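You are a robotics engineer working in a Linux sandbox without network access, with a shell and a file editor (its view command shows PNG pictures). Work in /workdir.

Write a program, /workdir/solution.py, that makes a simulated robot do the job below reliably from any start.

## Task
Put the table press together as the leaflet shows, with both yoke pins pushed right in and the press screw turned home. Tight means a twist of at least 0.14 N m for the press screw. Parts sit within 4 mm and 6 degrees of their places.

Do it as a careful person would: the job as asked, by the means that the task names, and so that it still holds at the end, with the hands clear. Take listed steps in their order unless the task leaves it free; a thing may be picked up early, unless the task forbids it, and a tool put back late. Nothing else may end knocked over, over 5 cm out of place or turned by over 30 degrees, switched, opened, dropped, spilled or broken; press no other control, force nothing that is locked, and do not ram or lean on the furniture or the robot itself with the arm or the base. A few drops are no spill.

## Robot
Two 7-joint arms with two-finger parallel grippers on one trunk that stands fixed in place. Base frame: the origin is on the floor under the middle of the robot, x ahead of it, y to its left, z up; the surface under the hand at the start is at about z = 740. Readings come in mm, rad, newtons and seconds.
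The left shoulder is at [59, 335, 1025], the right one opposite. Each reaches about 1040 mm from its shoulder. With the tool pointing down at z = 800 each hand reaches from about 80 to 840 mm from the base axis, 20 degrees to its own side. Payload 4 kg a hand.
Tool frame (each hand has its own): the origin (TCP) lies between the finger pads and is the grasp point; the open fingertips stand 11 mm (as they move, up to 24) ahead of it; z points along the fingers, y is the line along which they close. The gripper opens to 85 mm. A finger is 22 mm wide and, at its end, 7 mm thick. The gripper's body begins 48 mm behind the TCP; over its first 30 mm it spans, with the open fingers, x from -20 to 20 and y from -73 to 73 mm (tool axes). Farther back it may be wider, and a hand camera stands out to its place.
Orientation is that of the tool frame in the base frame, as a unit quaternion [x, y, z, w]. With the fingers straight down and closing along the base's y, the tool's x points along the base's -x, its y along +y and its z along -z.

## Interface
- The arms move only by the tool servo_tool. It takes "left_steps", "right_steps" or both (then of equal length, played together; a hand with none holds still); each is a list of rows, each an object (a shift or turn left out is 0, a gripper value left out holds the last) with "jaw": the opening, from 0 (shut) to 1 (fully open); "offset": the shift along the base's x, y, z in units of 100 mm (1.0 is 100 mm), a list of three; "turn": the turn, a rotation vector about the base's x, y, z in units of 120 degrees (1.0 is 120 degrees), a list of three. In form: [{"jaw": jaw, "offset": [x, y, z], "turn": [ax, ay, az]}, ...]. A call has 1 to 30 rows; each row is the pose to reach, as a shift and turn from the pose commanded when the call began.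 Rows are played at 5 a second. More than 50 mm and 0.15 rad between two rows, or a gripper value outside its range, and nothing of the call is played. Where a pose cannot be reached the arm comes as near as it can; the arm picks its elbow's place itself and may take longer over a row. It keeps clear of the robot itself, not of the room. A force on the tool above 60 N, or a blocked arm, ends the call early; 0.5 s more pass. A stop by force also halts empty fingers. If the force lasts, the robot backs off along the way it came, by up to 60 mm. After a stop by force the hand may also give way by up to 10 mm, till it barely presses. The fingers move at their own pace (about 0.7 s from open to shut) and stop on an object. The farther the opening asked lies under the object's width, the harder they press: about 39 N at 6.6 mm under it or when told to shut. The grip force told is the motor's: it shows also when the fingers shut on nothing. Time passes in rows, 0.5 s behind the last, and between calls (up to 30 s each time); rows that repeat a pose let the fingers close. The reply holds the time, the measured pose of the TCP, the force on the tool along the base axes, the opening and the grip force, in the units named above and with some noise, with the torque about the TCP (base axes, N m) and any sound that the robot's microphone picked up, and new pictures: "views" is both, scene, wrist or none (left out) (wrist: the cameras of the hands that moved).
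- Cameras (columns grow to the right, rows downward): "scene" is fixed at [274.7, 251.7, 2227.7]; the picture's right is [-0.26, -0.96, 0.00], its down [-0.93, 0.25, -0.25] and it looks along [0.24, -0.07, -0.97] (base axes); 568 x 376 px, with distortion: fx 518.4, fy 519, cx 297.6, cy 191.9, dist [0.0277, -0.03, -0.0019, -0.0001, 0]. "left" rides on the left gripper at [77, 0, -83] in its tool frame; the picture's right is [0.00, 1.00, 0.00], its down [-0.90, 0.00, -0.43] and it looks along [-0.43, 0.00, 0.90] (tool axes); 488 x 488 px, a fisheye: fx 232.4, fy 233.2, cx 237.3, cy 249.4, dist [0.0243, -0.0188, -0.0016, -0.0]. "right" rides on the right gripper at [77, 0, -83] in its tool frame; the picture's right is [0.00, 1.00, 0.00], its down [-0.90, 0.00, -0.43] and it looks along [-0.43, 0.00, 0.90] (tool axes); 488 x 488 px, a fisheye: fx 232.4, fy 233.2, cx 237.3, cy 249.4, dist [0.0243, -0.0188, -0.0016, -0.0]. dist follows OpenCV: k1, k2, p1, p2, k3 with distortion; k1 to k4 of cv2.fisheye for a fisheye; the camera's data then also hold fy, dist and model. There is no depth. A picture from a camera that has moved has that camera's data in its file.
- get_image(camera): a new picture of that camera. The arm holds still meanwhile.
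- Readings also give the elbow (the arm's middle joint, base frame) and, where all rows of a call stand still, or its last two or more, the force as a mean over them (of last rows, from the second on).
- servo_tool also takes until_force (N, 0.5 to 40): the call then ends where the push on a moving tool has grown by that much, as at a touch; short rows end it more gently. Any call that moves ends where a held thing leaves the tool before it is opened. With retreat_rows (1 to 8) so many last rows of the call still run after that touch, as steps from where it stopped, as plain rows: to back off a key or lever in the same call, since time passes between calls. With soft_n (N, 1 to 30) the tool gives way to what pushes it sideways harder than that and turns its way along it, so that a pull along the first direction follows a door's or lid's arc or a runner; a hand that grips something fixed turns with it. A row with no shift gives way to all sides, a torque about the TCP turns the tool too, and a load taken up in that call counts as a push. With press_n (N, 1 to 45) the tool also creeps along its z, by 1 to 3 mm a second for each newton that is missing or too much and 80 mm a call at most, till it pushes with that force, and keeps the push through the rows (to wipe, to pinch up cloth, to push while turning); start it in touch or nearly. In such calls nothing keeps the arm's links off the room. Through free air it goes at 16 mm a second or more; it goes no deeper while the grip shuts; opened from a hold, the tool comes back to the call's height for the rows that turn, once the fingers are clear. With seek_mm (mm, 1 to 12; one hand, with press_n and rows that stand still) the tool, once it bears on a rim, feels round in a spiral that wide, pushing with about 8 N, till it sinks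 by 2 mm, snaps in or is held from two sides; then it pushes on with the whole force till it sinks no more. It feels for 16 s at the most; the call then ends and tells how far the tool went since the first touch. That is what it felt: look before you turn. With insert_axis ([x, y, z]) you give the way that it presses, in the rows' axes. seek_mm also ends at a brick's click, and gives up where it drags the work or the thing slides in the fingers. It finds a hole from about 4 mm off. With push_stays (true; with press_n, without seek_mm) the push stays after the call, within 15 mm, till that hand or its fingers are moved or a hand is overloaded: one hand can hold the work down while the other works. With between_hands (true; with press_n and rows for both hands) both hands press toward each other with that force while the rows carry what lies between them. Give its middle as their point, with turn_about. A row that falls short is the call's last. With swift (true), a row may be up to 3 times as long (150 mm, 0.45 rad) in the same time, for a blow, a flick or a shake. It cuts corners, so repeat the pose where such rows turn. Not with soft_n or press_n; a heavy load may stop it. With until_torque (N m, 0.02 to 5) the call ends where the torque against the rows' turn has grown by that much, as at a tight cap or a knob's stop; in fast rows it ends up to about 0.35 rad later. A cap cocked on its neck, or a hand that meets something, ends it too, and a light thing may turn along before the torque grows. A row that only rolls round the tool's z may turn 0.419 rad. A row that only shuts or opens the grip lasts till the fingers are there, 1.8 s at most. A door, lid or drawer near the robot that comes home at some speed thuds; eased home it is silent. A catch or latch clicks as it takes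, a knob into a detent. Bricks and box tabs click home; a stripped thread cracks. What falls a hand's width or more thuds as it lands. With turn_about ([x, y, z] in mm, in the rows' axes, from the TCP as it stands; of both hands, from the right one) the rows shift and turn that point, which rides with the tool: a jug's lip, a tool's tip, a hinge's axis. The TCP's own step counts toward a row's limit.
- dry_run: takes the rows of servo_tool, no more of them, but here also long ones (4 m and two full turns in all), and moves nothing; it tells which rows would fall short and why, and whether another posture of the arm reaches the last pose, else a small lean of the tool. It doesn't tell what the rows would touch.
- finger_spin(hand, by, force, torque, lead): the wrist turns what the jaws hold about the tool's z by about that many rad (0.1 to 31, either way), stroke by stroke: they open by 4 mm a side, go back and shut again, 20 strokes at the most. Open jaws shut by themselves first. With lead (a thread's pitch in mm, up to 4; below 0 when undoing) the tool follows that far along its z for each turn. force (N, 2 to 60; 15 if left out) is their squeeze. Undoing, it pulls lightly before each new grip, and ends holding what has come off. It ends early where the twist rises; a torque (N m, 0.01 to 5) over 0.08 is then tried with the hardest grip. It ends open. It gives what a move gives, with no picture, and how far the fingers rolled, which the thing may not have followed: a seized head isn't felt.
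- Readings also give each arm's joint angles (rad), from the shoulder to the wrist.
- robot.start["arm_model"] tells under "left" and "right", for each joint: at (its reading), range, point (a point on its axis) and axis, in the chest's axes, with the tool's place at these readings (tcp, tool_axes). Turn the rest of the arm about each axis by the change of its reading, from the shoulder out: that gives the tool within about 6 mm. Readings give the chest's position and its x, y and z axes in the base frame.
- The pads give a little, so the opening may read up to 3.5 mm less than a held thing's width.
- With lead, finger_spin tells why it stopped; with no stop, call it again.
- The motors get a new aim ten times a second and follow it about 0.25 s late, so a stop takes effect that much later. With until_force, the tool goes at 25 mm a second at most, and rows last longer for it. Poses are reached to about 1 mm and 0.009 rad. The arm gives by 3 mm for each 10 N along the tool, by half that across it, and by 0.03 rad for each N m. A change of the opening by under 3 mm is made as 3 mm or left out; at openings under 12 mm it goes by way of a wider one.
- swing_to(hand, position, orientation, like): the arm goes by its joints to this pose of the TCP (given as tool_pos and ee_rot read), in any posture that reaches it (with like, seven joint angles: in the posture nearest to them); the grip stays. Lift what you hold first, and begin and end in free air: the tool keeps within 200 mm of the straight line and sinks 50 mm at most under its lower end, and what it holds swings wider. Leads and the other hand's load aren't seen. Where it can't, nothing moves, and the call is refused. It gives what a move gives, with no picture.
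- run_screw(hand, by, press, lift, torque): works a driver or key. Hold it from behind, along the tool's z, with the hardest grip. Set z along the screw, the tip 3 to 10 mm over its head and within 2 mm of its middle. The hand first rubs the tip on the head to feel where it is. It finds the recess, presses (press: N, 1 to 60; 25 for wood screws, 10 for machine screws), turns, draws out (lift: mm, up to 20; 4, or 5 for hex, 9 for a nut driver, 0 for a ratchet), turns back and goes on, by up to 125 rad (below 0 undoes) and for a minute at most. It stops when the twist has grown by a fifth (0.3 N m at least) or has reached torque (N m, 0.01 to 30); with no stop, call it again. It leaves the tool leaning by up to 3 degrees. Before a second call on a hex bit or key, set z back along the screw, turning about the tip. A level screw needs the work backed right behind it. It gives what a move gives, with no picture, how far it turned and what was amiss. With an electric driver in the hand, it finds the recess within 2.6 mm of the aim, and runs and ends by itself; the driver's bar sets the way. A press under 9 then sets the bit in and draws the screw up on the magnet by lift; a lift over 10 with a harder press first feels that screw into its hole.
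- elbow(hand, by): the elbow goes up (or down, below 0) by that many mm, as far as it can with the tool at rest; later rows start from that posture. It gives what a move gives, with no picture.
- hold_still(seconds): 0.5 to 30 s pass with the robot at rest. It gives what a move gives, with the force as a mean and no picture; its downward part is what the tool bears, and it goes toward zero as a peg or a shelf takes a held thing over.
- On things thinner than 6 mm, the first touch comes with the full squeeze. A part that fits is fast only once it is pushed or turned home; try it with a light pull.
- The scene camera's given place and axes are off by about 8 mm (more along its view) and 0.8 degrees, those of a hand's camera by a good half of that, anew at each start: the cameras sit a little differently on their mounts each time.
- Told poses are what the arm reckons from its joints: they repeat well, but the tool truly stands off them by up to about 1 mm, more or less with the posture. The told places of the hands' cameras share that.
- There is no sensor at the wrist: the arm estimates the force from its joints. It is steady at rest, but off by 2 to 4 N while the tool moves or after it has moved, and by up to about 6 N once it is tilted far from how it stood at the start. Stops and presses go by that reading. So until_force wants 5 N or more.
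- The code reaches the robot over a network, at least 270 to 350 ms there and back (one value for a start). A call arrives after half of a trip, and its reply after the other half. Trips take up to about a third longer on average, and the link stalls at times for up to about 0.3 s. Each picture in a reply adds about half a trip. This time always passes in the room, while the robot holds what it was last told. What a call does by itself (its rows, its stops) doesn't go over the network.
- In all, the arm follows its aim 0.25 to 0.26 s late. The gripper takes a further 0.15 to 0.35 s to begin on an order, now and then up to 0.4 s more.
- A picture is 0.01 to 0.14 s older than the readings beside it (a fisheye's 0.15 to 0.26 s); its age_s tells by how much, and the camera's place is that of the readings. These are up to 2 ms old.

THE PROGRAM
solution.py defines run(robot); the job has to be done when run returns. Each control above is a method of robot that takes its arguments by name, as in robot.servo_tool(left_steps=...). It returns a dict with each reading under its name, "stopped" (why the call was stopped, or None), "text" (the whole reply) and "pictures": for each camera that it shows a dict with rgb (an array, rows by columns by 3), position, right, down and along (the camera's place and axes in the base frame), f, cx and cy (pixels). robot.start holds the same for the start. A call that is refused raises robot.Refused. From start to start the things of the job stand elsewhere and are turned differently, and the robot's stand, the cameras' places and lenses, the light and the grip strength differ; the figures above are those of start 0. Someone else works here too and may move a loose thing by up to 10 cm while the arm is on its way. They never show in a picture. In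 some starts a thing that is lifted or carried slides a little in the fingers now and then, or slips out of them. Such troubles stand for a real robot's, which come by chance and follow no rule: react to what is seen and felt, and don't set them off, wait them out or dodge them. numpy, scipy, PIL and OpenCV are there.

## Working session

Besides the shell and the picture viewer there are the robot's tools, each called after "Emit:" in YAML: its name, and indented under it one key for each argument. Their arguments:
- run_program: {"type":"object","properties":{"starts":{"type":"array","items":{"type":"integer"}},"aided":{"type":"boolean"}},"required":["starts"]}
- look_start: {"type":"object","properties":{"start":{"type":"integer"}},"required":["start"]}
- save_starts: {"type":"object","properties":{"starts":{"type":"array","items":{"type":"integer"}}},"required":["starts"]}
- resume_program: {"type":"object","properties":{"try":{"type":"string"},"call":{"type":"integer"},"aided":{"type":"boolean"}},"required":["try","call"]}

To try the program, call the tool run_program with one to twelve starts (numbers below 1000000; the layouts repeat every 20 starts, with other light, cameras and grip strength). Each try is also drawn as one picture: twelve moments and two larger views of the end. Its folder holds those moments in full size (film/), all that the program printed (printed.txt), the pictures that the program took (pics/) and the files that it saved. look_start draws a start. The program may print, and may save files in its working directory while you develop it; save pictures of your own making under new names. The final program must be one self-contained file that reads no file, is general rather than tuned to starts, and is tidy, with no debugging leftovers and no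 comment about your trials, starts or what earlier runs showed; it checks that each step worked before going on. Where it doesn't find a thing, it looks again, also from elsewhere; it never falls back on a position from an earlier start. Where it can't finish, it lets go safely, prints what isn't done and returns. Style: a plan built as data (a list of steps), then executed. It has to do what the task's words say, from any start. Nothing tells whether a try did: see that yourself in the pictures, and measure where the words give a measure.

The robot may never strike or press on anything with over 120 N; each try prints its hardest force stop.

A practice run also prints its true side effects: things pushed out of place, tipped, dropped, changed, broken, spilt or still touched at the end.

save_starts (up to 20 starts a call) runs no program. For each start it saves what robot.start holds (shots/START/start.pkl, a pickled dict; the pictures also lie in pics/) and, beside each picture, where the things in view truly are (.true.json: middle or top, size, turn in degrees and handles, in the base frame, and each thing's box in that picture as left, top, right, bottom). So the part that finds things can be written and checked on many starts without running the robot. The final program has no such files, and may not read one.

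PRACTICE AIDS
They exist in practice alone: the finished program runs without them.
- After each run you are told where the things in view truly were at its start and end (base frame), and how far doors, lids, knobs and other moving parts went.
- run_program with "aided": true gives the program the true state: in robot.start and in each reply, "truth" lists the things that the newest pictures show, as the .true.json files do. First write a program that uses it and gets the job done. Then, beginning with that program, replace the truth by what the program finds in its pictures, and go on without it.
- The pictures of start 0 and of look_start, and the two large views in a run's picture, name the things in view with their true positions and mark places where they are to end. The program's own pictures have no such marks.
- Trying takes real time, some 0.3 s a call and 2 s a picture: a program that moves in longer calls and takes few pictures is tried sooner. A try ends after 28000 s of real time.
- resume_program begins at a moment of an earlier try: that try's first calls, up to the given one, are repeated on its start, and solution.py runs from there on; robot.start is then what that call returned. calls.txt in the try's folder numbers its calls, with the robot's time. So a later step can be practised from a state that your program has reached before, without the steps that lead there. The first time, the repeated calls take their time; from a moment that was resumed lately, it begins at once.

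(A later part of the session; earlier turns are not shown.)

```bash
cd /workdir; cat src/70_bench.py src/85_screw.py src/90_plan.py
```

```text
# ---------------------------------------------------------------- the bench

COUNTS = {STAVE: 12, YOKE: 1, HOOP: 1, PLATE: 1, PIN: 2, BLOCK: 1, SCREW: 1}
TABLE_AROUND_BASE = ((-185.0, 400.0), (-570.0, 590.0))
LOW_THINGS = box(flat(600, 100, TABLE), 2000, 2000, 0, PLATE_HEIGHT)
UNSEEN = box(flat(600, 100, TABLE), 2000, 2000, 0, YOKE_STAND_TOP - TABLE)
LEAFLET = [box(shift(500, 300), 190, 330, BELOW_FLOOR, 90), box(shift(500, 300), 100, 330, BELOW_FLOOR, 200)]
TOURS = [[(-40, 230, 90), (220, 170, 90), (220, 440, 90), (-40, 440, 90)],
         [(60, 460, 150), (280, 330, 150), (250, 60, 150), (40, 200, 150), (-80, 100, 30)]]


class Bench:
    """The two hands and what is known of the table."""

    def __init__(self, robot):
        self.robot = robot
        self.hands = self.left, self.right = Hand(robot, "left"), Hand(robot, "right")
        self.base, self.press = None, []
        self.loose, self.fitted, self.fixtures = [], [], []
        self.filled = set()
        self.leads = []         # places near which a missing part may lie
        self.phantoms = []      # what looked like parts, but could not be felt
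        self.tried = []         # each hand with the poses in which it has taken or put a part
        self.busy, self.yoke_seen = self.right, False

    def solids(self, without=None):
        """All that is known to stand on the table."""
        parts = [part for part in self.loose + self.fitted if part is not without]
        return self.press + self.fixtures + [solid for part in parts for solid in part.solids + part.fixture]

    def hurdles(self):
        """What the hands keep clear of. Until the tall yoke is found, it may stand anywhere."""
        return self.solids() + ([] if self.yoke_seen else [UNSEEN])

    def sunk(self, part):
        """How deep a part sits in what holds it."""
        tops = [solid.bounds[1, 2] for solid in self.solids(part) + part.fixture if solid.distance(part.points).min() < 0]
        return max(0.0, max(tops, default=TABLE) - part.points[:, 2].min())

    def travel(self, hand, goal, opening=None):
        """A part is carried low; an empty hand keeps above things that may have been moved."""
        hand.travel(goal, self.hurdles() + [TABLE_TOP if hand.load else LOW_THINGS], opening)

    def park(self, hand):
        if gap(hand.pose, hand.rest)[0] > 10:
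            self.travel(hand, hand.rest)

    def use(self, hand):
        """Makes room for this hand."""
        self.park(self.right if hand is self.left else self.left)
        self.busy = hand
        return hand

    def nearer(self, point):
        return min(self.hands, key=lambda hand: length((point - hand.chain.shoulder)[:2]))

    def views(self, hand, stations):
        """Pictures from those of these poses that the hand can take."""
        pictures = []
        for station in stations:
            while clearance(apply(station, hand.points()), self.hurdles()) < TRAVEL_MARGIN:
                station = hand.eased(shift(z=15) @ station)
            if hand.posture(station) is not None:
                self.travel(self.use(hand), station)
                pictures.append(hand.look())
        return pictures

    def of_kind(self, kind):
        return [part for part in self.loose if part.kind is kind]

    def missing(self, kind):
        return COUNTS[kind] - sum(part.kind is kind for part in self.loose + self.fitted)

    def forget(self, part):
        self.loose.remove(part)
        self.fixtures += part.fixture

    def is_phantom(self, kind, place):
        return any(part.kind is kind and kind.distance(part.pose, place) < 5 for part in self.phantoms)

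    def has_room_for(self, part):
        """Whether a part can be where it seems to be, given all else that is known."""
        others = [other for other in self.loose + self.fitted if {part.kind, other.kind} != {SCREW, BLOCK}]
        solids = self.press + [solid for other in others for solid in other.solids]
        if not part.fixture:
            solids += self.fixtures + [solid for other in others for solid in other.fixture]
        return clearance((part.points + part.middle) / 2, solids) > 0

    def on_table(self, area):
        table = np.array(TABLE_AROUND_BASE) + self.base[:2, 3:]
        return np.clip(area, table[:, :1], table[:, 1:])

    def take_stock(self, views, area, kinds):
        """Notes anew which parts stand in an area of the table as they were laid out."""
        area = self.on_table(area)
        self.loose = [part for part in self.loose if part.kind not in kinds or
                      not ((area[:, 0] < part.middle[:2]) & (part.middle[:2] < area[:, 1])).all()]
        for kind in kinds:
            if views and self.missing(kind) > 0:
                for part in kind.find(views, area):
                    if self.missing(kind) > 0 and self.has_room_for(part) and not self.is_phantom(kind, part.pose):
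                        self.loose.append(part)
                        trace("  found", kind.name, part.pose[:3, 3].round(), part.pose[:3, 2])  # DEV

    def stray_fits(self, kind, views, area, guesses=()):
        lookalikes = [solid for part in self.loose + self.fitted if part.kind.cue is kind.cue for solid in part.solids]
        fits = find_strays(kind, views, self.on_table(area), self.solids(), lookalikes, guesses) if views else []
        return [fit for fit in fits if not self.is_phantom(kind, fit.pose)]

    def examine(self, suspect):
        """Notes a part that lies anyhow, if pictures from close by bear it out."""
        size = np.linalg.norm(suspect.points - suspect.middle, axis=1).max()
        TAG[0] = "examine " + suspect.kind.name  # DEV
        views = self.views_of(suspect.middle, 170 + size)
        for fit in self.stray_fits(suspect.kind, views, around(suspect.middle, size + 50), [suspect.pose])[:1]:
            if fit.crisp > 0.38 and fit.count > 55:
                self.loose.append(Part(suspect.kind, fit.pose))
                trace("  stray found", suspect.kind.name, self.loose[-1].middle.round(), fit.pose[:3, 2])  # DEV
                return True
        return False

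    def seek_strays(self, kind, views, area):
        """Examines what may be a missing part in these pictures."""
        examined = []
        for fit in self.stray_fits(kind, views, area) if self.missing(kind) > 0 else []:
            suspect = Part(kind, fit.pose)
            if self.missing(kind) > 0 and fit.crisp > 0.2 and len(examined) < 3 and \
                    all(length(suspect.middle - other.middle) > 45 for other in examined):
                examined.append(suspect)
                self.examine(suspect)

    def views_of(self, point, distance):
        """Pictures of one place from four sides."""
        hand = self.nearer(point)
        ahead = heading(hand.outward(point))
        return self.views(hand, [hand.viewpoint(point, ahead + hand.side * yaw, distance, off_axis=18)
                                 for yaw in (45, 125, 205, 285)])

    def tour(self, hand, stations):
        """Pictures of this hand's side of the table, and the area that they cover."""
        x, y = self.base[:2, 3]
        views = self.views(hand, [hand.viewpoint(np.array([x + dx, y + hand.side * dy, TABLE]), hand.side * yaw, 400,
                                                 off_axis=20) for dx, dy, yaw in stations])
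        return views, (WORK_AREA[0], sorted((y - hand.side * 70, y + hand.side * 900)))

    def look_around(self, point, kinds):
        """Takes stock near one place. The last of these kinds is the one that is wanted."""
        views, area = self.views_of(point, 270), around(point, 170)
        self.take_stock(views, area, kinds)
        self.seek_strays(kinds[-1], views, area)

    def search(self, kind):
        """Follows up the leads to a missing part. If none of its kind is known then, looks over the whole table."""
        while self.leads and self.missing(kind) > 0:
            point = np.array([*self.on_table(around(self.leads[0], 0))[:, 0], TABLE])
            TAG[0] = "lead " + kind.name  # DEV
            self.seek_strays(kind, self.views_of(point, 300), around(point, 200))
            self.leads.pop(0)
        self.leads = []
        for stations, hand in itertools.product(TOURS, self.hands):
            if not self.of_kind(kind):
                TAG[0] = "tour " + kind.name  # DEV
                views, area = self.tour(hand, stations)
                self.take_stock(views, area, [kind])
                self.seek_strays(kind, views, area)
        if not self.of_kind(kind):
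            self.leads, self.phantoms = [part.middle for part in self.phantoms if part.kind is kind], []
            raise Failed(f"no {kind.name} is to be seen")


def around(point, reach):
    return point[:2, None] + [-reach, reach]


def find_base(bench):
    """Finds the press base, and by it the true places of both hand cameras."""
    for hand in bench.hands:
        hand.swing(hand.rest)
    near = None
    for hand in bench.hands:
        bench.use(hand)
        for x, y in ((480, 150), (650, 150), (480, -100), (480, 400)):
            if near is None:
                views = bench.views(hand, [hand.viewpoint(np.array([x, y, FLOOR_TOP]), 0, 340, off_axis=20)])
                near = spot_base(views) if views else None
        if near is None:
            raise Failed("the press base is nowhere to be seen")
        views, base = [], None
        for yaw, distance, tilt in ((0, 190, 0), (0, 200, 25), (90, 180, 0), (180, 190, 0), (135, 230, 0), (45, 230, 0)):
            station = hand.viewpoint(near, hand.side * yaw, distance, tilt * turn(Z, hand.side * yaw)[:2, 0])
            hand.travel(station, [TABLE_TOP] if views else [UNSEEN])
            views.append(hand.look())
            base = calibrate(views, near) if len(views) >= 4 else None
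            if base is not None:
                break
        if base is None:
            raise Failed(f"the {hand.name} camera does not make out the slots of the base")
        balance_white(views, base)
        hand.base = bench.base = base
        near = base[:3, 3]
    bench.press = [solid.moved(bench.base) for solid in BASE_SOLIDS + LEAFLET]


def survey(bench):
    for hand in (bench.right, bench.left):
        bench.take_stock(*bench.tour(hand, TOURS[0]), list(COUNTS))
        bench.yoke_seen = bool(bench.of_kind(YOKE))
    bench.search(YOKE)
    bench.yoke_seen = True


# ---------------------------------------------------------------- turning the screw

NUT_TOP = TABLE + 207.0
SCREW_TOP = NUT_TOP + SCREW_LENGTH - SHAFT_LENGTH       # once it is home
THREAD_LENGTH = 9.0
TIGHT = 0.3                     # N m, twice what is asked for


def look_for_screw(bench):
    """Looks closely at the screw, which is hard to tell from afar."""
    bench.search(SCREW)
    TAG[0] = "around screw"  # DEV
    screw = bench.of_kind(SCREW)[0]
    bench.look_around(screw.middle, [BLOCK, SCREW] if bench.missing(BLOCK) or screw.pose[2, 2] > 0.9 else [SCREW])
    bench.search(SCREW)


def twist(hand):
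    hand.call("hold_still", seconds=1.0)
    return hand.moment[2]


def spin(hand, centre, angle, step=ROW_TURN - 0.5, **options):
    """Turns the upright hand about a point, clockwise as seen from above."""
    yaw = yaw_and_lean(hand.pose)[0]
    angles = np.linspace(0, angle, int(np.ceil(abs(angle) / step)) + 1)[1:]
    return hand.play([tool_pose(centre, yaw - a) for a in angles], **options)


def grip_hub(hand, centre):
    """Shuts the fingers on the hub, with the tommy bar between them."""
    for _ in range(3):
        hand.set_opening(0)
        if abs(hand.opening - 2 * HUB_RADIUS) < 3:
            return
        trace("  grip", hand.opening)  # DEV
        hand.set_opening(FULL_OPENING)
        spin(hand, centre, -70 if hand.side * hand.joints[6] > -0.7 else 70)
    raise Failed("the fingers find no hold on the screw")


def tighten(hand, centre):
    """Turns on slowly till the twist is high, and lets go. Returns the twist that the screw bore."""
    if twist(hand) < 2 * TIGHT:
        if not spin(hand, centre, 50, 2, until_torque=TIGHT + 0.2):
            trace("    tighten free")  # DEV
            return 0.0
        spin(hand, centre, 2, 1)
    borne = twist(hand)
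    hand.set_opening(FULL_OPENING)
    free = twist(hand)
    trace(f"    tighten {where(hand.pose)} {borne:.2f} open {free:.2f}")  # DEV
    return borne - free


def turn_till_tight(hand, centre):
    """Turns the screw by its hub, a quarter turn at a time. Returns whether it came tight."""
    for _ in range(45):
        if hand.side * hand.joints[6] > 0.4:
            hand.set_opening(FULL_OPENING)
            spin(hand, centre, -180)
        if hand.opening > 3 * HUB_RADIUS:
            grip_hub(hand, centre)
        stopped = spin(hand, (*centre[:2], hand.at[2]), 90, press_n=6, until_torque=TIGHT)
        trace(f"  stroke {hand.opening} {where(hand.pose)} now {hand.moment[2]:.2f}", hand.force, hand.joints[6], str(stopped)[:20])  # DEV
        if (stopped or hand.opening > 2 * HUB_RADIUS + 2) and tighten(hand, (*centre[:2], hand.at[2])) > TIGHT:
            return True
    return False


def turn_home(bench):
    """Turns the screw till it is tight, and feels that its hub is down on the nut."""
    screw = bench.fitted[-1]
    hand = bench.use(bench.nearer(screw.middle))
    top = np.array([*hand.base[:2, 3], SCREW_TOP])
    wound_back = heading(hand.outward(top)) + hand.side * 165 + 45
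    TAG[0] = "turn"  # DEV
    bench.travel(hand, tool_pose(top + 60 * Z, wound_back + wrap(heading(screw.pose[:3, 0]) - wound_back, 180)), FULL_OPENING)
    try:
        hand.move(shift(z=-56) @ hand.pose, step=12, until_force=10)
        tight = turn_till_tight(hand, top + 4 * Z)
    finally:
        hand.set_opening(FULL_OPENING)
        hand.move(raised(hand.pose, SCREW_TOP + 65), step=15)
    if not tight:
        raise Failed("the screw does not come tight")
    proud = press(hand, top, -Z)
    if abs(proud) > PROUD:
        raise Failed(f"the screw is felt {proud:.1f} mm off its place")


# ---------------------------------------------------------------- the plan

def upright(height):
    return shift(z=height - FLOOR_TOP)


SLOT_DEPTH, PIN_HOLE = 21.6, TABLE + 46.0
STAVE_TOP = FLOOR_TOP - SLOT_DEPTH + STAVE_LENGTH
HOOP_TOP = STAVE_TOP + 3.3

SLOTS = [Seat(spin @ shift(y=SLOT_RADIUS) @ upright(STAVE_TOP), spins(180), -Z, SLOT_DEPTH, hover=90, pitch=1.4,
              buttons=[apply(spin @ upright(STAVE_TOP), SLOT_RADIUS * Y)]) for spin in spins(30)]
ON_STAVES = [Seat(upright(HOOP_TOP), spins(30), -Z, 16, hover=30, pitch=3.0,
                  buttons=[apply(upright(HOOP_TOP), side * HOOP_MIDDLE * Y) for side in (1, -1)])]
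ON_FLOOR = [Seat(HERE, spins(15), -Z, HOOP_TOP - FLOOR_TOP, hover=25, pitch=2.5, buttons=[PLATE_HEIGHT * Z])]
SOCKETS = [Seat(upright(NUT_TOP), spins(180), -Z, SOCKET_TOP + YOKE_HEIGHT - NUT_TOP, hover=25, pitch=1.8, push=12,
                buttons=[apply(upright(NUT_TOP), 30 * Y)])]
PIN_HOLES = [Seat(upright(PIN_HOLE) @ frame((-SOCKET_HALF[0], side * SOCKET_Y, 0), Z, X), spins(10), X, PIN_LENGTH,
                  hover=20, pitch=1.3, push=15,
                  buttons=[apply(upright(PIN_HOLE - 4), (-SOCKET_HALF[0] - HANDLE_LENGTH, side * SOCKET_Y, 0))])
             for side in (1, -1)]
NUT = [Seat(upright(NUT_TOP - 22), spins(15), -Z, 22, hover=25, pitch=1.3, push=8,
            buttons=[apply(upright(SCREW_TOP + THREAD_LENGTH), (0, 0, 0))])]


@dataclass
class Step:
    name: str
    action: Callable
    arguments: tuple = ()
    tries: int = 7


PLAN = [
    Step("find the base", find_base, tries=2),
    Step("look over the table", survey, tries=2),
    *[Step(f"stand stave {n} in a slot", fit_part, (STAVE, SLOTS)) for n in range(1, 13)],
    Step("put the hoop over the staves", fit_part, (HOOP, ON_STAVES)),
    Step("put the pressing plate inside", fit_part, (PLATE, ON_FLOOR)),
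    Step("stand the yoke in its sockets", fit_part, (YOKE, SOCKETS)),
    *[Step(f"push pin {n} right in", fit_part, (PIN, PIN_HOLES)) for n in (1, 2)],
    Step("look closely at the press screw", look_for_screw, tries=3),
    Step("put the press screw into the nut", fit_part, (SCREW, NUT)),
    Step("turn the press screw home", turn_home, tries=3),
]


def free_hands(bench):
    """Sets down what a hand still holds, or notes where it was lost."""
    for hand in bench.hands:
        try:
            if hand.load and hand.opening > hand.load.width - 5:
                put_down(bench, hand, hand.load.origin)
        except (Failed, bench.robot.Refused) as trouble:
            print(f"freeing the {hand.name} hand: {trouble}")
        if hand.load:
            load, hand.load = hand.load, None
            trace("SLIP", load.kind.name, where(hand.pose), "from", load.origin.middle)  # DEV
            bench.leads += [apply(hand.pose @ load.held, load.kind.middle), bench.base[:3, 3]]
            hand.set_opening(load.hold.opening)


def carry_out(bench, step):
    for _ in range(step.tries):
        try:
            trace("STEP", step.name, round(bench.busy.reply["t"]), "call", CALLS[0]); checkpoint(bench, step)  # DEV
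            step.action(bench, *step.arguments)
            return True
        except (Failed, bench.robot.Refused) as trouble:
            print(f"{step.name}: {trouble}")
            trace("TROUBLE", step.name, trouble)  # DEV
            free_hands(bench)
    return False


def run(robot):
    bench = Bench(robot)
    done = sum(1 for _ in itertools.takewhile(lambda step: carry_out(bench, step), PLAN))
    for hand in bench.hands:
        try:
            bench.park(hand)
        except (Failed, robot.Refused) as trouble:
            print(f"parking the {hand.name} hand: {trouble}")
    print("not done: " + "; ".join(step.name for step in PLAN[done:]) if PLAN[done:] else "the press is assembled")
```

```bash
cd /workdir; cat dev/t_drag.py; cat dev/ed.py; cat dev/inject.py; cat dev/devtools.py
```

```text
import sys; sys.path.insert(0,'/workdir/dev')
from topdown import *
QUIET[0]=True; ims=[]
for a in sys.argv[1:] or CASES:
    a=a.split(':'); B,kind,seats=bench_at(a[0],a[1],*map(int,a[2:]))
    for part in B.of_kind(kind):
      for n in range(3):
        t=time.time(); P=Planner(B); d=P.drag_for(part); t=time.time()-t
        if not d: print(a,'NO DRAG',len(P.ways_out(part)),f'{t:.0f}s'); break
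        hand,tool,way=d; new=Part(kind,shift(*way)@part.pose); B.loose[B.loose.index(part)]=new; j=Planner(B).job_for([new],seats)
        print(a,hand.name,where(tool),way,f'{t:.0f}s',say(j,seats),flush=True)
        H=apply(tool,hand_points(0)); ims.append(top(B,part.middle,extra=part.solids,pts=[H[H[:,2]<TABLE+55]])); part=new
        if j: break
save('/workdir/v/top.png',mont(ims,3))
def sub(p,a,b):
    p='/workdir/src/'+p.replace('.py','')+'.py' if not p.startswith('/') else p
    s=open(p).read(); assert s.count(a)==1,(p,s.count(a),a); open(p,'w').write(s.replace(a,b))
def between(p,a,z,b):
    "replace from the start of a up to the start of z (z None: to the end)"
    p='/workdir/src/'+p.replace('.py','')+'.py' if not p.startswith('/') else p
    s=open(p).read(); assert s.count(a)==1,(p,s.count(a),a); i=s.index(a); j=len(s) if z is None else s.index(z,i+1)
    open(p,'w').write(s[:i]+b+s[j:])


# ---- dev harness: let go of some parts in mid-carry, and go on after a step that fails
DROP_ODDS = {"stave": 1.0, "hoop": 0.5, "pressing plate": 0.4, "pin": 1.0, "press screw": 0.4}
_rng, _todo, _count = [None], {}, {}
_travel = Hand.travel
def _dropping(self, goal, solids, opening=None):
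    if _rng[0] is None:
        r = _rng[0] = np.random.default_rng(int(abs(self.robot.start["left_tool_pos"][0] * 1000 + self.robot.start["pictures"]["left"]["f"] * 1000)))
        for name, p in DROP_ODDS.items():
            if r.random() < p: _todo[name] = int(r.integers({"stave": 12, "pin": 2}.get(name, 1)))
        trace("DROPS", _todo)
    if self.load and not hasattr(self.load, "counted"):
        self.load.counted = True; name = self.load.kind.name
        _count[name] = _count.get(name, -1) + 1
        if _todo.get(name) == _count[name]:
            path = self.route(self.pose, self.joints, goal, solids, self.points(), CARRY_STEP)
            if path:
                self.play(path[:int(_rng[0].integers(1, len(path) + 1))])
                trace("INJECT", name, where(self.pose))
                self.set_opening(self.load.width + 14)
                self.set_opening(0)
    return _travel(self, goal, solids, opening)
Hand.travel = _dropping
_carry_out = carry_out
def carry_out(bench, step):
    ok = _carry_out(bench, step)
    if not ok:
        trace("GAVEUP", step.name); print("GAVE UP", step.name); bench.leads = []
        if step.arguments and step.arguments[0] is not YOKE and step.arguments[0] is not SCREW:
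            COUNTS[step.arguments[0]] -= 1
            return True
    return ok


# ---------------------------------------------------------------- DEV
import pickle, time, traceback
np.set_printoptions(suppress=True, precision=2, linewidth=250)
LOG, TAG, CALLS, POINTS = [], ["start"], [0], []
_trace = open("trace.txt", "w") if __name__ != "core" else None
QUIET = [False]
def trace(*a):
    if not QUIET[0]: print(*a, file=_trace, flush=True)
_look = Hand.look
def _logged(self):
    v = _look(self)
    pic = self.reply["pictures"][self.name]
    LOG.append(dict(tag=TAG[0], hand=self.name, pic={k: pic[k] for k in pic if k != "rgb"}, rgb=np.asarray(pic["rgb"], np.uint8), tool=self.pose, w=self.opening,
                    t=self.reply["t"], truth={}, q=self.joints))
    return v
Hand.look = _logged
def note(what, fit, guess):
    d = inverse(guess) @ fit.pose
    LOG[-1]["truth"][what] = (guess, fit.pose)
    trace(f"  {what} #{len(LOG) - 1} {fit.share:.2f} {fit.count}", d[:3, 3].round(1), np.degrees(rotvec(d[:3, :3])).round(1))
ALL_SEATS = SLOTS + ON_STAVES + ON_FLOOR + SOCKETS + PIN_HOLES + NUT
def state(bench):
    S = lambda ss: [(s.pose, s.half, s.round) for s in ss]
    P = lambda ps: [(p.kind.name, p.pose, S(p.fixture)) for p in ps]
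    return dict(hands={h.name: dict(offset=h.mount.offset, balance=h.mount.balance, base=h.base) for h in bench.hands}, base=bench.base,
                loose=P(bench.loose), fitted=P(bench.fitted), fixtures=S(bench.fixtures), filled=[ALL_SEATS.index(s) for s in bench.filled], busy=bench.busy.name, leads=bench.leads[:])
def restore(bench, s):
    S = lambda ss: [Solid(*x) for x in ss]
    K = {k.name: k for k in COUNTS}
    P = lambda ps: [Part(K[n], p, S(f)) for n, p, f in ps]
    for h in bench.hands:
        d = s["hands"][h.name]; h.mount.offset, h.mount.balance, h.base = d["offset"], d["balance"], d["base"]
    bench.base = s["base"]; bench.press = [solid.moved(bench.base) for solid in BASE_SOLIDS + LEAFLET]
    bench.loose, bench.fitted, bench.fixtures = P(s["loose"]), P(s["fitted"]), S(s["fixtures"])
    bench.filled = {ALL_SEATS[i] for i in s["filled"]}; bench.busy = getattr(bench, s["busy"]); bench.yoke_seen = True; bench.leads = list(s.get("leads", []))
BENCH = []
def checkpoint(bench, step):
    BENCH[:] = [bench]
    POINTS.append(dict(step=step.name, call=CALLS[0], state=state(bench)))
def where(p):
    y, l = yaw_and_lean(p)
    return f"{p[:3,3].round()} yaw {y:.0f} lean {l.round()}"
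class Counting:
    def __init__(self, robot): self._r = robot; self.start = robot.start; self.Refused = robot.Refused
    def __getattr__(self, name):
        f = getattr(self._r, name)
        def call(**k):
            CALLS[0] += 1
            r = f(**k)
            if r["stopped"] and "asked" not in r["stopped"]: trace("   STOP", name, r["stopped"][:200])
            for line in r["text"].split("\n"):
                if "sound" in line or "hear" in line or "microphone" in line: trace("   SOUND", line[:200])
            return r
        return call
_run = run
RESUME, SKIP, EXTRA = None, (), None
def run(robot):
    global PLAN
    t0 = time.time()
    PLAN = [s for s in PLAN if not any(w in s.name for w in SKIP)]
    if RESUME:
        CALLS[0] = RESUME["call"]
        PLAN = [Step("restore", lambda b: restore(b, RESUME["state"]))] + PLAN[[s.name for s in PLAN].index(RESUME["step"]):]
    if EXTRA: PLAN.append(Step("extra", EXTRA, tries=1))
    try:
        _run(Counting(robot))
    except Exception:
        traceback.print_exc(); trace("CRASH", traceback.format_exc()[-600:])
    trace("END real", round(time.time() - t0), "cpu", round(time.process_time()))
    pickle.dump(dict(log=LOG, hands=state(BENCH[0])["hands"], points=POINTS, end=state(BENCH[0])), open("log.pkl", "wb"))
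```

```bash
cd /workdir; cat src/60_parts.py
```

```text
# ---------------------------------------------------------------- the loose parts

@dataclass(eq=False)
class Hold:
    """A way to grip a part: the tool's pose in the part's frame."""
    tool: np.ndarray
    width: float
    cost: float
    play: float = 7.0           # room on each side between the open fingers and the part

    @property
    def opening(self):
        return self.width + 2 * self.play


def holds(site, width, tilts, reaches, cost=0.0, play=7.0):
    """Holds at a site whose z is the way in and whose y is the closing line; the fingertips reach so far past it."""
    return [Hold(site @ turn(Y, tilt) @ shift(z=reach - fingertip(width)), width,
                 cost + 0.3 * abs(tilt) + 2 * (reaches[0] - reach), play) for tilt in tilts for reach in reaches]


@dataclass(eq=False)
class Kind:
    """All that is known of one kind of part, in its own frame."""
    name: str
    outline: Callable           # its edges as seen from an eye
    tint: Callable              # how much a colour is the part's own
    solids: list
    find: Callable              # the parts that pictures show, as they are laid out, in an area of the table
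    alike: list = field(default_factory=lambda: [HERE])     # the turns that leave it as it was
    holds: list = field(default_factory=list)               # those that are fit for putting it in
    rough_holds: list = field(default_factory=list)         # those that only serve to set it down elsewhere
    rests: list = field(default_factory=list)               # the turns in which it may lie; it is set down in the first
    cue: Callable = None                                    # what gives it away in a picture
    probes: np.ndarray = None                               # points where the cue shows (+1) or does not (-1)
    swivel: float = 2.0                                     # how far it usually turns between the fingers

    def points(self):
        return np.vstack([solid.points() for solid in self.solids])

    def middle(self):
        return (self.points.min(0) + self.points.max(0)) / 2

    def distance(self, a, b):
        """How far the part in one pose stands out of itself in another."""
        return np.min([solid.distance(apply(inverse(a) @ b, self.points)) for solid in self.solids], axis=0).max()


@dataclass(eq=False)
class Part:
    """A part where it was last seen, with the fixture that holds it there."""
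    kind: Kind
    pose: np.ndarray
    fixture: list = field(default_factory=list)

    def solids(self):
        return [solid.moved(self.pose) for solid in self.kind.solids]

    @property
    def points(self):
        return apply(self.pose, self.kind.points)

    @property
    def middle(self):
        return apply(self.pose, self.kind.middle)


def refit(views, kind, guess, spread, hidden_by=(), axes=HERE, **options):
    """Fits a part's pose with the spread given in other axes, which ride with the part."""
    to_part = inverse(guess) @ axes
    screens = [solid.moved(inverse(guess)) for solid in hidden_by]

    def model(eye):
        eye = apply(to_part, eye)
        return moved(inverse(to_part), unhidden(eye, kind.outline(eye), screens))

    fit = fit_outline(views, model, axes, spread, kind.tint, **options)
    return replace(fit, pose=fit.pose @ inverse(to_part))


def lattice(xs, ys, zs, weight=1.0):
    return np.array(list(itertools.product(xs, ys, zs, [weight])), float)


def ring(radius, z, count, weight=1.0):
    return np.array([(*turn(Z, angle)[:2, 0] * radius, z, weight) for angle in np.arange(count) * 360 / count])


def spins(step):
    return [turn(Z, angle) for angle in range(0, 360, step)]


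def on_table(p):
    """The upright pose on the table under this one."""
    return flat(p[0, 3], p[1, 3], TABLE, heading(p[:3, 0]))


# ---- staves: the frame lies on the top, x along the width

STAVE_WIDTH, STAVE_THICK, STAVE_LENGTH = 26.0, 11.0, 100.0
RACK_PITCH, RACK_HEIGHT, RACK_STAVE_TOP = 42.0, 24.0, TABLE + 106.0
RACK_PLACES = [shift(y=RACK_PITCH * (k - 2.5)) for k in range(6)]


def stave_outline(eye):
    corner = np.array([STAVE_WIDTH / 2, STAVE_THICK / 2, 0])
    return box_outline(eye, -corner - STAVE_LENGTH * Z, corner, (3, 1, 6), rounding=2.0)


def find_staves(views, area):
    """The staves that stand in racks, as long as there are three or more in each."""
    grid = level_grid(*area, RACK_STAVE_TOP, 2.5)
    oak = evidence(views, oakness, grid, (-4, -25, -50))

    def layers():
        for yaw in range(0, 180, 3):
            across, along = np.abs(stencil_axes(135, 2.5, yaw))
            stave = (np.abs(wrap(along - RACK_PITCH / 2, RACK_PITCH)) < 5.5) & (across < 13) & (along < 120)
            yield yaw, filtered(oak, contrast_stencil(stave, (along < 130) & (across < 26) & ~stave))

    def in_rack(top):
        return box(on_table(top), 25, 26, 0, RACK_HEIGHT)

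    def outline_above_rack(eye, places):
        edges = np.vstack([moved(place, stave_outline(eye - place[:3, 3])) for place in places])
        return edges[edges[:, 2] > -72]

    def stands_at(top):
        return evidence(views, oakness, apply(top, level_grid((-9, 10), (-3, 4), 0, 3.0)), (-4, -25, -50)).mean() > 0.5

    found = []
    for _, point, yaw in peaks(layers(), grid, 3, 150):
        places = [place for place in RACK_PLACES if stands_at(flat(*point, yaw) @ place)]
        if len(places) >= 3:
            rack = fit_outline(views, lambda eye: outline_above_rack(eye, places), flat(*point, yaw), (4, 4, 0, 0, 0, 3), oakness)
            tops = [rack.pose @ place for place in places]
            fits = [fit_outline(views, lambda eye: outline_above_rack(eye, [HERE]), top, (2, 2, 0, 0, 0, 1), oakness)
                    for top in tops]
            trace("     rack", round(rack.share, 2), *[f"{f.share:.2f}" for f in fits], rack.pose[:2, 3].round())  # DEV
            if rack.share > 0.25:
                found += [(rack.count, Part(STAVE, fit.pose, [in_rack(fit.pose)])) for fit in fits if fit.share > 0.2]
    return [part for _, part in sorted(found, key=lambda pair: -pair[0])]


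def stave_side_holds():
    """By the faces or by the narrow sides, at a slant, for a stave that has fallen over."""
    tilts = [sign * tilt for tilt in (35, 45, 55, 65, 80, 95, 110) for sign in (1, -1)]
    return [hold for (spin, width), depth, play in
            itertools.product(((HERE, STAVE_THICK), (turn(Z, 90), STAVE_WIDTH)), (15, 32, 50), (8, 4.5))
            for hold in holds(shift(z=-depth) @ spin @ FINGERS_DOWN, width, tilts, (11, 6, 3, 1, -1, -3, -5),
                              0.3 * depth + 5 * (8 - play), play)]


STAVE_FLIPS = [spin @ shift(z=-STAVE_LENGTH / 2) @ flip @ shift(z=STAVE_LENGTH / 2)
               for flip in (HERE, turn(X, 180)) for spin in spins(180)]
STAVE = Kind("stave", stave_outline, oakness, [box(HERE, STAVE_WIDTH / 2, STAVE_THICK / 2, -STAVE_LENGTH, 0)],
             find_staves, STAVE_FLIPS,
             holds(shift(z=-12) @ FINGERS_DOWN, STAVE_THICK, range(-20, 31, 10), (14,)) +
             holds(shift(z=-12) @ turn(Z, 90) @ FINGERS_DOWN, STAVE_WIDTH, range(-20, 31, 10), (14,), 200),
             stave_side_holds(), [HERE, turn(X, 90), turn(Y, 90)], oakness, lattice((-9, 9), (-3, 3), range(-95, 0, 15)))


# ---- the hoop: the frame lies on its top

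HOOP_INNER, HOOP_OUTER, HOOP_HEIGHT = 59.0, 78.0, 19.0
HOOP_MIDDLE = (HOOP_INNER + HOOP_OUTER) / 2


def hoop_outline(eye):
    return np.vstack([round_edge(HOOP_INNER, 0, np.arange(0, 360, 4), inward=1.0),
                      cylinder_outline(eye, HOOP_OUTER, -HOOP_HEIGHT, 0, spacing=6.0)])


def find_hoop(views, area):
    """The hoop, by the step from its shaded inside to its rim all round."""
    grid = level_grid(*area, TABLE + HOOP_HEIGHT, 2.5)
    light, grey = evidence(views, lightness, grid), evidence(views, greyness, grid)
    along, across = stencil_axes(80, 2.5, 0)
    radius, sector = np.hypot(along, across), np.degrees(np.arctan2(across, along)) // 45 % 8
    rim, shade = (radius > 61) & (radius < 72), (radius > 49) & (radius < 57)
    steps = np.sort([filtered(light, contrast_stencil(rim & (sector == k), shade & (sector == k))) for k in range(8)], 0)
    score, point, _ = peaks([(0, steps[1:4].mean(0) * filtered(grey, rim / rim.sum()) ** 2)], grid)[0]
    fit = fit_outline(views, hoop_outline, pose(point), (4, 4, 0, 0, 0, 0))
    return [Part(HOOP, fit.pose)] if score > 0.1 and fit.share > 0.5 else []


HOOP = Kind("hoop", hoop_outline, None,
            [box(spin @ shift(y=HOOP_MIDDLE), 17, 9.5, -HOOP_HEIGHT, 0) for spin in spins(30)], find_hoop, spins(30),
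            holds(shift(0, HOOP_MIDDLE, -8) @ FINGERS_DOWN, HOOP_OUTER - HOOP_INNER, (0, -10, 10, -20, 20), (1, -1), play=8.5) +
            holds(shift(0, -HOOP_MIDDLE, -8) @ FINGERS_DOWN, HOOP_OUTER - HOOP_INNER, (0, -10, 10, -20, 20), (1, -1), play=8.5),
            rests=[HERE], cue=edginess,
            probes=np.vstack([ring(HOOP_INNER, 0, 18), ring(HOOP_OUTER, 0, 18), ring(HOOP_MIDDLE, 0, 18, -1.5)]))


# ---- the pressing plate: the frame lies on its underside

PLATE_RADIUS, PLATE_THICK, POST_RADIUS, PLATE_HEIGHT = 55.0, 11.0, 11.5, 93.0
PLATE_SOLIDS = [cylinder(HERE, PLATE_RADIUS, 0, PLATE_THICK), cylinder(HERE, POST_RADIUS, 0, PLATE_HEIGHT)]


def plate_outline(eye):
    disc, post = PLATE_SOLIDS
    rim = cylinder_outline(eye, PLATE_RADIUS, 0, PLATE_THICK, spacing=5.0)
    cap = round_edge(POST_RADIUS - 0.5, PLATE_HEIGHT, np.arange(0, 360, 10))
    sides = cylinder_outline(eye, POST_RADIUS, 45, PLATE_HEIGHT, (False, False), 5.0)
    return np.vstack([unhidden(eye, rim, [post]), unhidden(eye, np.vstack([cap, sides]), [disc])])


def find_plate(views, area):
    grid = level_grid(*area, TABLE + PLATE_THICK, 2.5)
    radius = np.hypot(*stencil_axes(75, 2.5, 0))
    disc = contrast_stencil((radius > 25) & (radius < 53), (radius > 60) & (radius < 75))
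    score, point, _ = best_match(evidence(views, oakness, grid), grid, [(0, disc)])
    fit = fit_outline(views, plate_outline, pose(point - PLATE_THICK * Z), (4, 4, 0, 0, 0, 0))
    return [Part(PLATE, fit.pose)] if score > 0.2 and fit.share > 0.4 else []


PLATE_POST = shift(z=PLATE_HEIGHT - 12) @ FINGERS_DOWN
PLATE = Kind("pressing plate", plate_outline, None, PLATE_SOLIDS, find_plate, spins(15),
             holds(PLATE_POST, 2 * POST_RADIUS, range(-20, 41, 10), (14,), play=9),
             holds(PLATE_POST @ shift(z=12), 2 * POST_RADIUS, range(40, 71, 6), (14, 10, 6, 3), play=9),
             rests=[HERE, turn(X, 118)], cue=oakness,
             probes=np.vstack([ring(52, 5, 16), ring(60, 5, 16, -1), lattice((-6, 6), (-6, 6), (55, 78)),
                               lattice((0,), (0,), (93,), -2)]))


# ---- the yoke: the frame lies on its nut, y along the bar

BAR_HALF, BAR_SIDE, NUT_RADIUS, NUT_BORE = 126.0, 22.0, 17.0, 6.8
LEG_HALF, YOKE_HEIGHT, YOKE_STAND_TOP = (6.0, 10.0), 177.0, TABLE + 182.5


def yoke_outline(eye):
    half = BAR_SIDE / 2
    bar = box_outline(eye, (-half, -BAR_HALF, -BAR_SIDE), (half, BAR_HALF, 0), (1.5, 6, 3))
    rim = round_edge(NUT_RADIUS, 0, np.arange(0, 360, 6), inward=1.0)
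    edges = [bar[np.abs(bar[:, 1]) > NUT_RADIUS + 4], rim[np.abs(rim[:, 0]) < half - 2]]
    for side in (1, -1):
        middle = side * SOCKET_Y * Y
        leg = box_outline(eye, middle - (*LEG_HALF, YOKE_HEIGHT), middle + (*LEG_HALF, -BAR_SIDE), (1, 1.5, 6))
        leg = leg[(leg[:, 2] > 35 - YOKE_HEIGHT) & (leg[:, 2] < -BAR_SIDE - 1)]
        edges.append(unhidden(eye, leg, [box(HERE, half + 1, BAR_HALF + 1, -BAR_SIDE, 1)]))
    return np.vstack(edges)


def find_yoke(views, area):
    grid = level_grid(*area, YOKE_STAND_TOP, 2.5)
    stencils = []
    for yaw in range(0, 180, 2):
        across, along = np.abs(stencil_axes(150, 2.5, yaw))
        bar = (across < 11) & (along > NUT_RADIUS) & (along < BAR_HALF)
        stencils.append((yaw, contrast_stencil(bar, (across < 24) & (along < BAR_HALF + 20) & ~bar)))
    score, point, yaw = best_match(evidence(views, greenness, grid, (-2, -18)), grid, stencils)
    fit = fit_outline(views, yoke_outline, flat(*point, yaw), (4, 4, 1, 0.3, 1, 2), greenness)
    return [Part(YOKE, fit.pose, [box(on_table(fit.pose), 30, 142, 0, 30)])] if score > 0.15 and fit.share > 0.4 else []


YOKE = Kind("yoke", yoke_outline, greenness,
            [box(HERE, BAR_SIDE / 2, BAR_HALF, -BAR_SIDE, 0)] +
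            [box(shift(y=side * SOCKET_Y), *LEG_HALF, -YOKE_HEIGHT, 0) for side in (1, -1)], find_yoke, spins(180),
            holds(shift(z=-11) @ turn(Z, 90) @ FINGERS_DOWN, BAR_SIDE, range(-10, 46, 5), (13,), play=13),
            rests=[turn(Y, 90), turn(Y, -90)], cue=greenness,
            probes=np.vstack([lattice((-6, 6), (-115, -75, -35, 35, 75, 115), (-17, -5)),
                              lattice((0,), (-121, -111, 111, 121), range(-170, -30, 27))]))


# ---- the pins: the frame lies where handle and shaft meet, z toward the tip

HANDLE_RADIUS, HANDLE_LENGTH, PIN_RADIUS, PIN_LENGTH = 8.0, 40.0, 4.0, 32.0
TRAY_HEIGHT, PIN_IN_TRAY = 12.0, TABLE + 18.0
PIN_HANDLE = cylinder(HERE, HANDLE_RADIUS, -HANDLE_LENGTH, 0)


def pin_outline(eye):
    handle = cylinder_outline(eye, HANDLE_RADIUS, -HANDLE_LENGTH, 0, spacing=2.0)
    shaft = cylinder_outline(eye, PIN_RADIUS, 0, PIN_LENGTH, (False, True), spacing=2.0)
    shaft = shaft.repeat(np.where(shaft[:, 2] > PIN_LENGTH - 0.1, 3, 1), axis=0)        # the tip matters most
    return np.vstack([handle[(handle[:, 2] < -0.1) | (eye[2] < 0)], unhidden(eye, shaft, [PIN_HANDLE])])


def find_pins(views, area):
    """The pins in their tray, by their black handles and the shafts that stand out from what is beside them."""
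    grid = level_grid(*area, PIN_IN_TRAY + 2, 2.0)
    black, light, wood = (evidence(views, tint, grid) for tint in (blackness, lightness, woodiness))

    def layers():
        for yaw in range(0, 360, 6):
            along, across = stencil_axes(52, 2.0, yaw)
            across = np.abs(across)
            handle = (across < 7) & (along > -39) & (along < -1)
            around = (across < 15) & (along > -47) & (along < 8) & ((across > 9) | (along < -41) | (along > 1))
            ahead = (along > 6) & (along < 30)
            shaft = contrast_stencil(ahead & (across < 3), ahead & (across > 7) & (across < 12))
            standing_out = np.abs(filtered(light, shaft)) + np.abs(filtered(wood, shaft))
            yield yaw, filtered(black, contrast_stencil(handle, around)) * (0.4 + 0.6 * ramp(standing_out, 0, 0.6))

    pins = []
    for score, point, yaw in peaks(layers(), grid, 4, 36):
        guess = frame((*point[:2], PIN_IN_TRAY), Z, turn(Z, yaw)[:3, 0])
        fit = fit_outline(views, pin_outline, guess, (0, 3, 3, 5, 0, 0))
        tray = box(flat(*fit.pose[:2, 3], TABLE, heading(fit.pose[:3, 2])) @ shift(x=-4), 45, 22, 0, TRAY_HEIGHT)
        trace("     pin", round(score, 2), round(fit.share, 2), fit.pose[:2, 3].round(), round(heading(fit.pose[:3, 2])))  # DEV
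        if score > 0.25 and fit.share > 0.4:
            pins.append(Part(PIN, fit.pose, [tray]))
    return pins


PIN_GRIP = frame((0, 0, -22), -Z, -X)


def rough_pin_holds():
    """By the handle at a slant, by the shaft, or from end to end."""
    found = holds(shift(z=40) @ PIN_GRIP, 2 * PIN_RADIUS, range(-24, 25, 12), (6, 3), 60, 5)
    for along in (-12, 0, 14):
        found += holds(shift(z=along) @ PIN_GRIP, 2 * HANDLE_RADIUS, range(-48, 49, 12), (6, 3, 0, -2), abs(along), 4.5)
    for aside, side in itertools.product((0, 7, -7), (Y, -Y)):
        found += holds(frame((0, aside, (PIN_LENGTH - HANDLE_LENGTH) / 2), side, -X), PIN_LENGTH + HANDLE_LENGTH, (0,),
                       (6, 3), 80 + abs(aside), 6)
    return found


PIN = Kind("pin", pin_outline, None, [PIN_HANDLE, cylinder(HERE, PIN_RADIUS, 0, PIN_LENGTH)], find_pins, spins(10),
           holds(PIN_GRIP, 2 * HANDLE_RADIUS, range(-25, 11, 5), (6, 5, 4, 3, 2), play=6), rough_pin_holds(),
           rests=[turn(Y, -90), turn(Y, 90), HERE], cue=blackness,
           probes=np.vstack([lattice((-4, 4), (-4, 4), (-36, -25, -15, -4)), lattice((0,), (0,), (-46, 6, 12), -1),
                             ring(13, -20, 6, -0.7)]))


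# ---- the press screw: the frame lies on its tip, z toward its head and x along its tommy bar

SHAFT_RADIUS, SHAFT_LENGTH, HUB_RADIUS, SCREW_LENGTH = 5.8, 45.5, 13.0, 79.5
TOMMY_RADIUS, TOMMY_HALF, TOMMY_HEIGHT = 5.5, 35.0, 69.0
TOMMY = shift(z=TOMMY_HEIGHT) @ turn(Y, 90)
SCREW_SOLIDS = [cylinder(HERE, SHAFT_RADIUS, 0, SHAFT_LENGTH), cylinder(HERE, HUB_RADIUS, SHAFT_LENGTH, SCREW_LENGTH),
                cylinder(TOMMY, TOMMY_RADIUS, -TOMMY_HALF, TOMMY_HALF)]
BLOCK_HALF, BLOCK_HEIGHT = 35.0, 50.0


def screw_outline(eye):
    _, hub, tommy = SCREW_SOLIDS
    arms = moved(TOMMY, cylinder_outline(apply(inverse(TOMMY), eye), TOMMY_RADIUS, -TOMMY_HALF, TOMMY_HALF, spacing=2.0))
    arms = unhidden(eye, arms, [hub])
    if eye[2] > SCREW_LENGTH + length(eye[:2]):
        return np.vstack([arms, round_edge(HUB_RADIUS - 1.5, SCREW_LENGTH, np.arange(0, 360, 9))])
    shaft = cylinder_outline(eye, SHAFT_RADIUS, 0.8, SHAFT_LENGTH, (True, False), 2.0)
    head = cylinder_outline(eye, HUB_RADIUS, SHAFT_LENGTH, SCREW_LENGTH - 1.2, spacing=2.0)
    return np.vstack([arms, unhidden(eye, shaft, [hub, tommy]), unhidden(eye, head, [tommy])])


def screw_layers(views, grid, yaws, patches):
    """Score maps for a set of patches, each a mask and whether its streaks run along the screw or across it."""
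    edges, grey = evidence(views, grain, grid), evidence(views, greyness, grid)
    for yaw in yaws:
        along, across = stencil_axes(56, 1.5, yaw)
        lengthwise = -(edges * np.exp(-2j * np.radians(yaw))).real
        masks = patches(along, across)
        scores = np.array([filtered(sign * lengthwise, mask / mask.sum()).clip(0) + 0.03 for mask, sign in masks])
        whole = sum(mask for mask, _ in masks)
        yield yaw, scores.prod(0) ** (1 / len(masks)) * ramp(filtered(grey, whole / whole.sum()), 0.15, 0.55)


def find_screw(views, area):
    """The screw, lying or upright, by the streaks of light along its chrome parts."""
    def lying(along, across):
        along = along + SHAFT_LENGTH
        return [((np.abs(across) < 8) & (along > 2) & (along < SHAFT_LENGTH - 3), 1),
                ((np.abs(across) < 15) & (along > SHAFT_LENGTH + 2) & (along < SCREW_LENGTH - 2), 1),
                *[((np.abs(across - side * 25) < 9) & (np.abs(along - TOMMY_HEIGHT) < 8), -1) for side in (1, -1)]]

    def upright(along, across):
        return [*[((np.abs(along - side * 24) < 9) & (np.abs(across) < 7), 1) for side in (1, -1)],
                *[((np.abs(across - side * 11) < 4) & (np.abs(along) < 5), 1) for side in (1, -1)],
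                *[((np.abs(along - side * 35) < 3) & (np.abs(across) < 4), -1) for side in (1, -1)]]

    fits = []
    grid = level_grid(*area, TABLE + HUB_RADIUS, 1.5)
    for score, point, yaw in peaks(screw_layers(views, grid, range(0, 360, 6), lying), grid, 3):
        guess = flat(*point, yaw + 90) @ turn(X, 90) @ shift(z=-SHAFT_LENGTH)
        fits.append((score, fit_outline(views, screw_outline, guess, (3, 0.3, 3, 0.3, 4, 4))))
    grid = level_grid(*area, TABLE + 76, 1.5)
    for score, point, yaw in peaks(screw_layers(views, grid, range(0, 180, 6), upright), grid, 3):
        guess = flat(*point[:2], TABLE + 3, yaw)
        fits.append((score, fit_outline(views, screw_outline, guess, (3, 3, 3, 0, 0, 4))))
    fits.sort(key=lambda found: -found[0] * found[1].share)
    trace("     screw", *[f"{s:.2f}/{f.share:.2f} {f.pose[:3, 3].round()}{'U' if f.pose[2, 2] > .9 else ''}" for s, f in fits[:3]])  # DEV
    return [Part(SCREW, fit.pose) for score, fit in fits if score * fit.share > 0.1]


def screw_holds():
    """By the hub, from above or from the side."""
    found = holds(shift(z=SCREW_LENGTH - 12) @ FINGERS_DOWN, 2 * HUB_RADIUS, range(-40, 41, 10), (14, 8), play=9)
    for camera, roll, height, play in itertools.product((Z, -Z), (0, -20, 20), (49, 46), (9, 5)):
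        found += holds(turn(Z, roll) @ frame(height * Z, camera, -Y), 2 * HUB_RADIUS, range(-30, 31, 10), (9, 6, 3),
                       cost=20 + abs(roll) + 3 * (49 - height) + 5 * (9 - play), play=play)
    return found


def rough_screw_holds():
    """By the shaft from any side, or by an arm of the tommy bar."""
    found = []
    for camera in (1, -1):
        for roll in range(0, 180, 20):
            found += holds(turn(Z, roll) @ frame(30 * Z, camera * Z, -Y), 2 * SHAFT_RADIUS, (-45, -15, 0, 15, 45), (10, 6, 3), 60, 6)
        for arm, pitch in itertools.product((28, -28), range(-90, 91, 45)):
            found += holds(shift(arm, 0, TOMMY_HEIGHT) @ turn(X, pitch) @ frame((0, 0, 0), camera * X, -Z), 2 * TOMMY_RADIUS,
                           (-20, 0, 20), (10, 6), 80)
    return found


SCREW = Kind("press screw", screw_outline, None, SCREW_SOLIDS, find_screw, spins(180), screw_holds(), rough_screw_holds(),
             rests=[turn(X, 90), turn(X, -90), turn(Y, 90), HERE, turn(X, 180)], cue=glint, swivel=0.25,
             probes=np.vstack([lattice((0,), (0,), range(3, 45, 8)), lattice((-7, 7), (-7, 7), (50, 62, 75)),
                               lattice((-32, -25, -18, 18, 25, 32), (0,), (TOMMY_HEIGHT,)),
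                               lattice((-24, 24), (0,), (20, 50), -1)]))


def block_outline(eye):
    return rectangle_edges(BLOCK_HALF, BLOCK_HALF, BLOCK_HEIGHT)


def find_block(views, area):
    """The wooden block that the screw may stand in."""
    grid = level_grid(*area, TABLE + BLOCK_HEIGHT, 2.5)
    wood = evidence(views, lambda rgb: woodiness(rgb) * (1 - oakness(rgb)) * (1 - redness(rgb)), grid, (0, -25))

    def layers():
        for yaw in range(0, 90, 5):
            reach = np.abs(stencil_axes(70, 2.5, yaw)).max(0)
            yield yaw, filtered(wood, contrast_stencil((reach > 15) & (reach < 34), (reach > 37) & (reach < 47)))

    fits = [fit_outline(views, block_outline, flat(*point[:2], TABLE, yaw), (4, 4, 0, 0, 0, 4))
            for _, point, yaw in peaks(layers(), grid, 6, 60)]
    trace("     block", *[f"{f.share:.2f} {f.pose[:2, 3].round()}" for f in fits])  # DEV
    return [Part(BLOCK, fit.pose) for fit in sorted(fits, key=lambda found: -found.share) if fit.share > 0.35]


BLOCK = Kind("block", block_outline, None, [box(HERE, BLOCK_HALF, BLOCK_HALF, 0, BLOCK_HEIGHT)], find_block)
```

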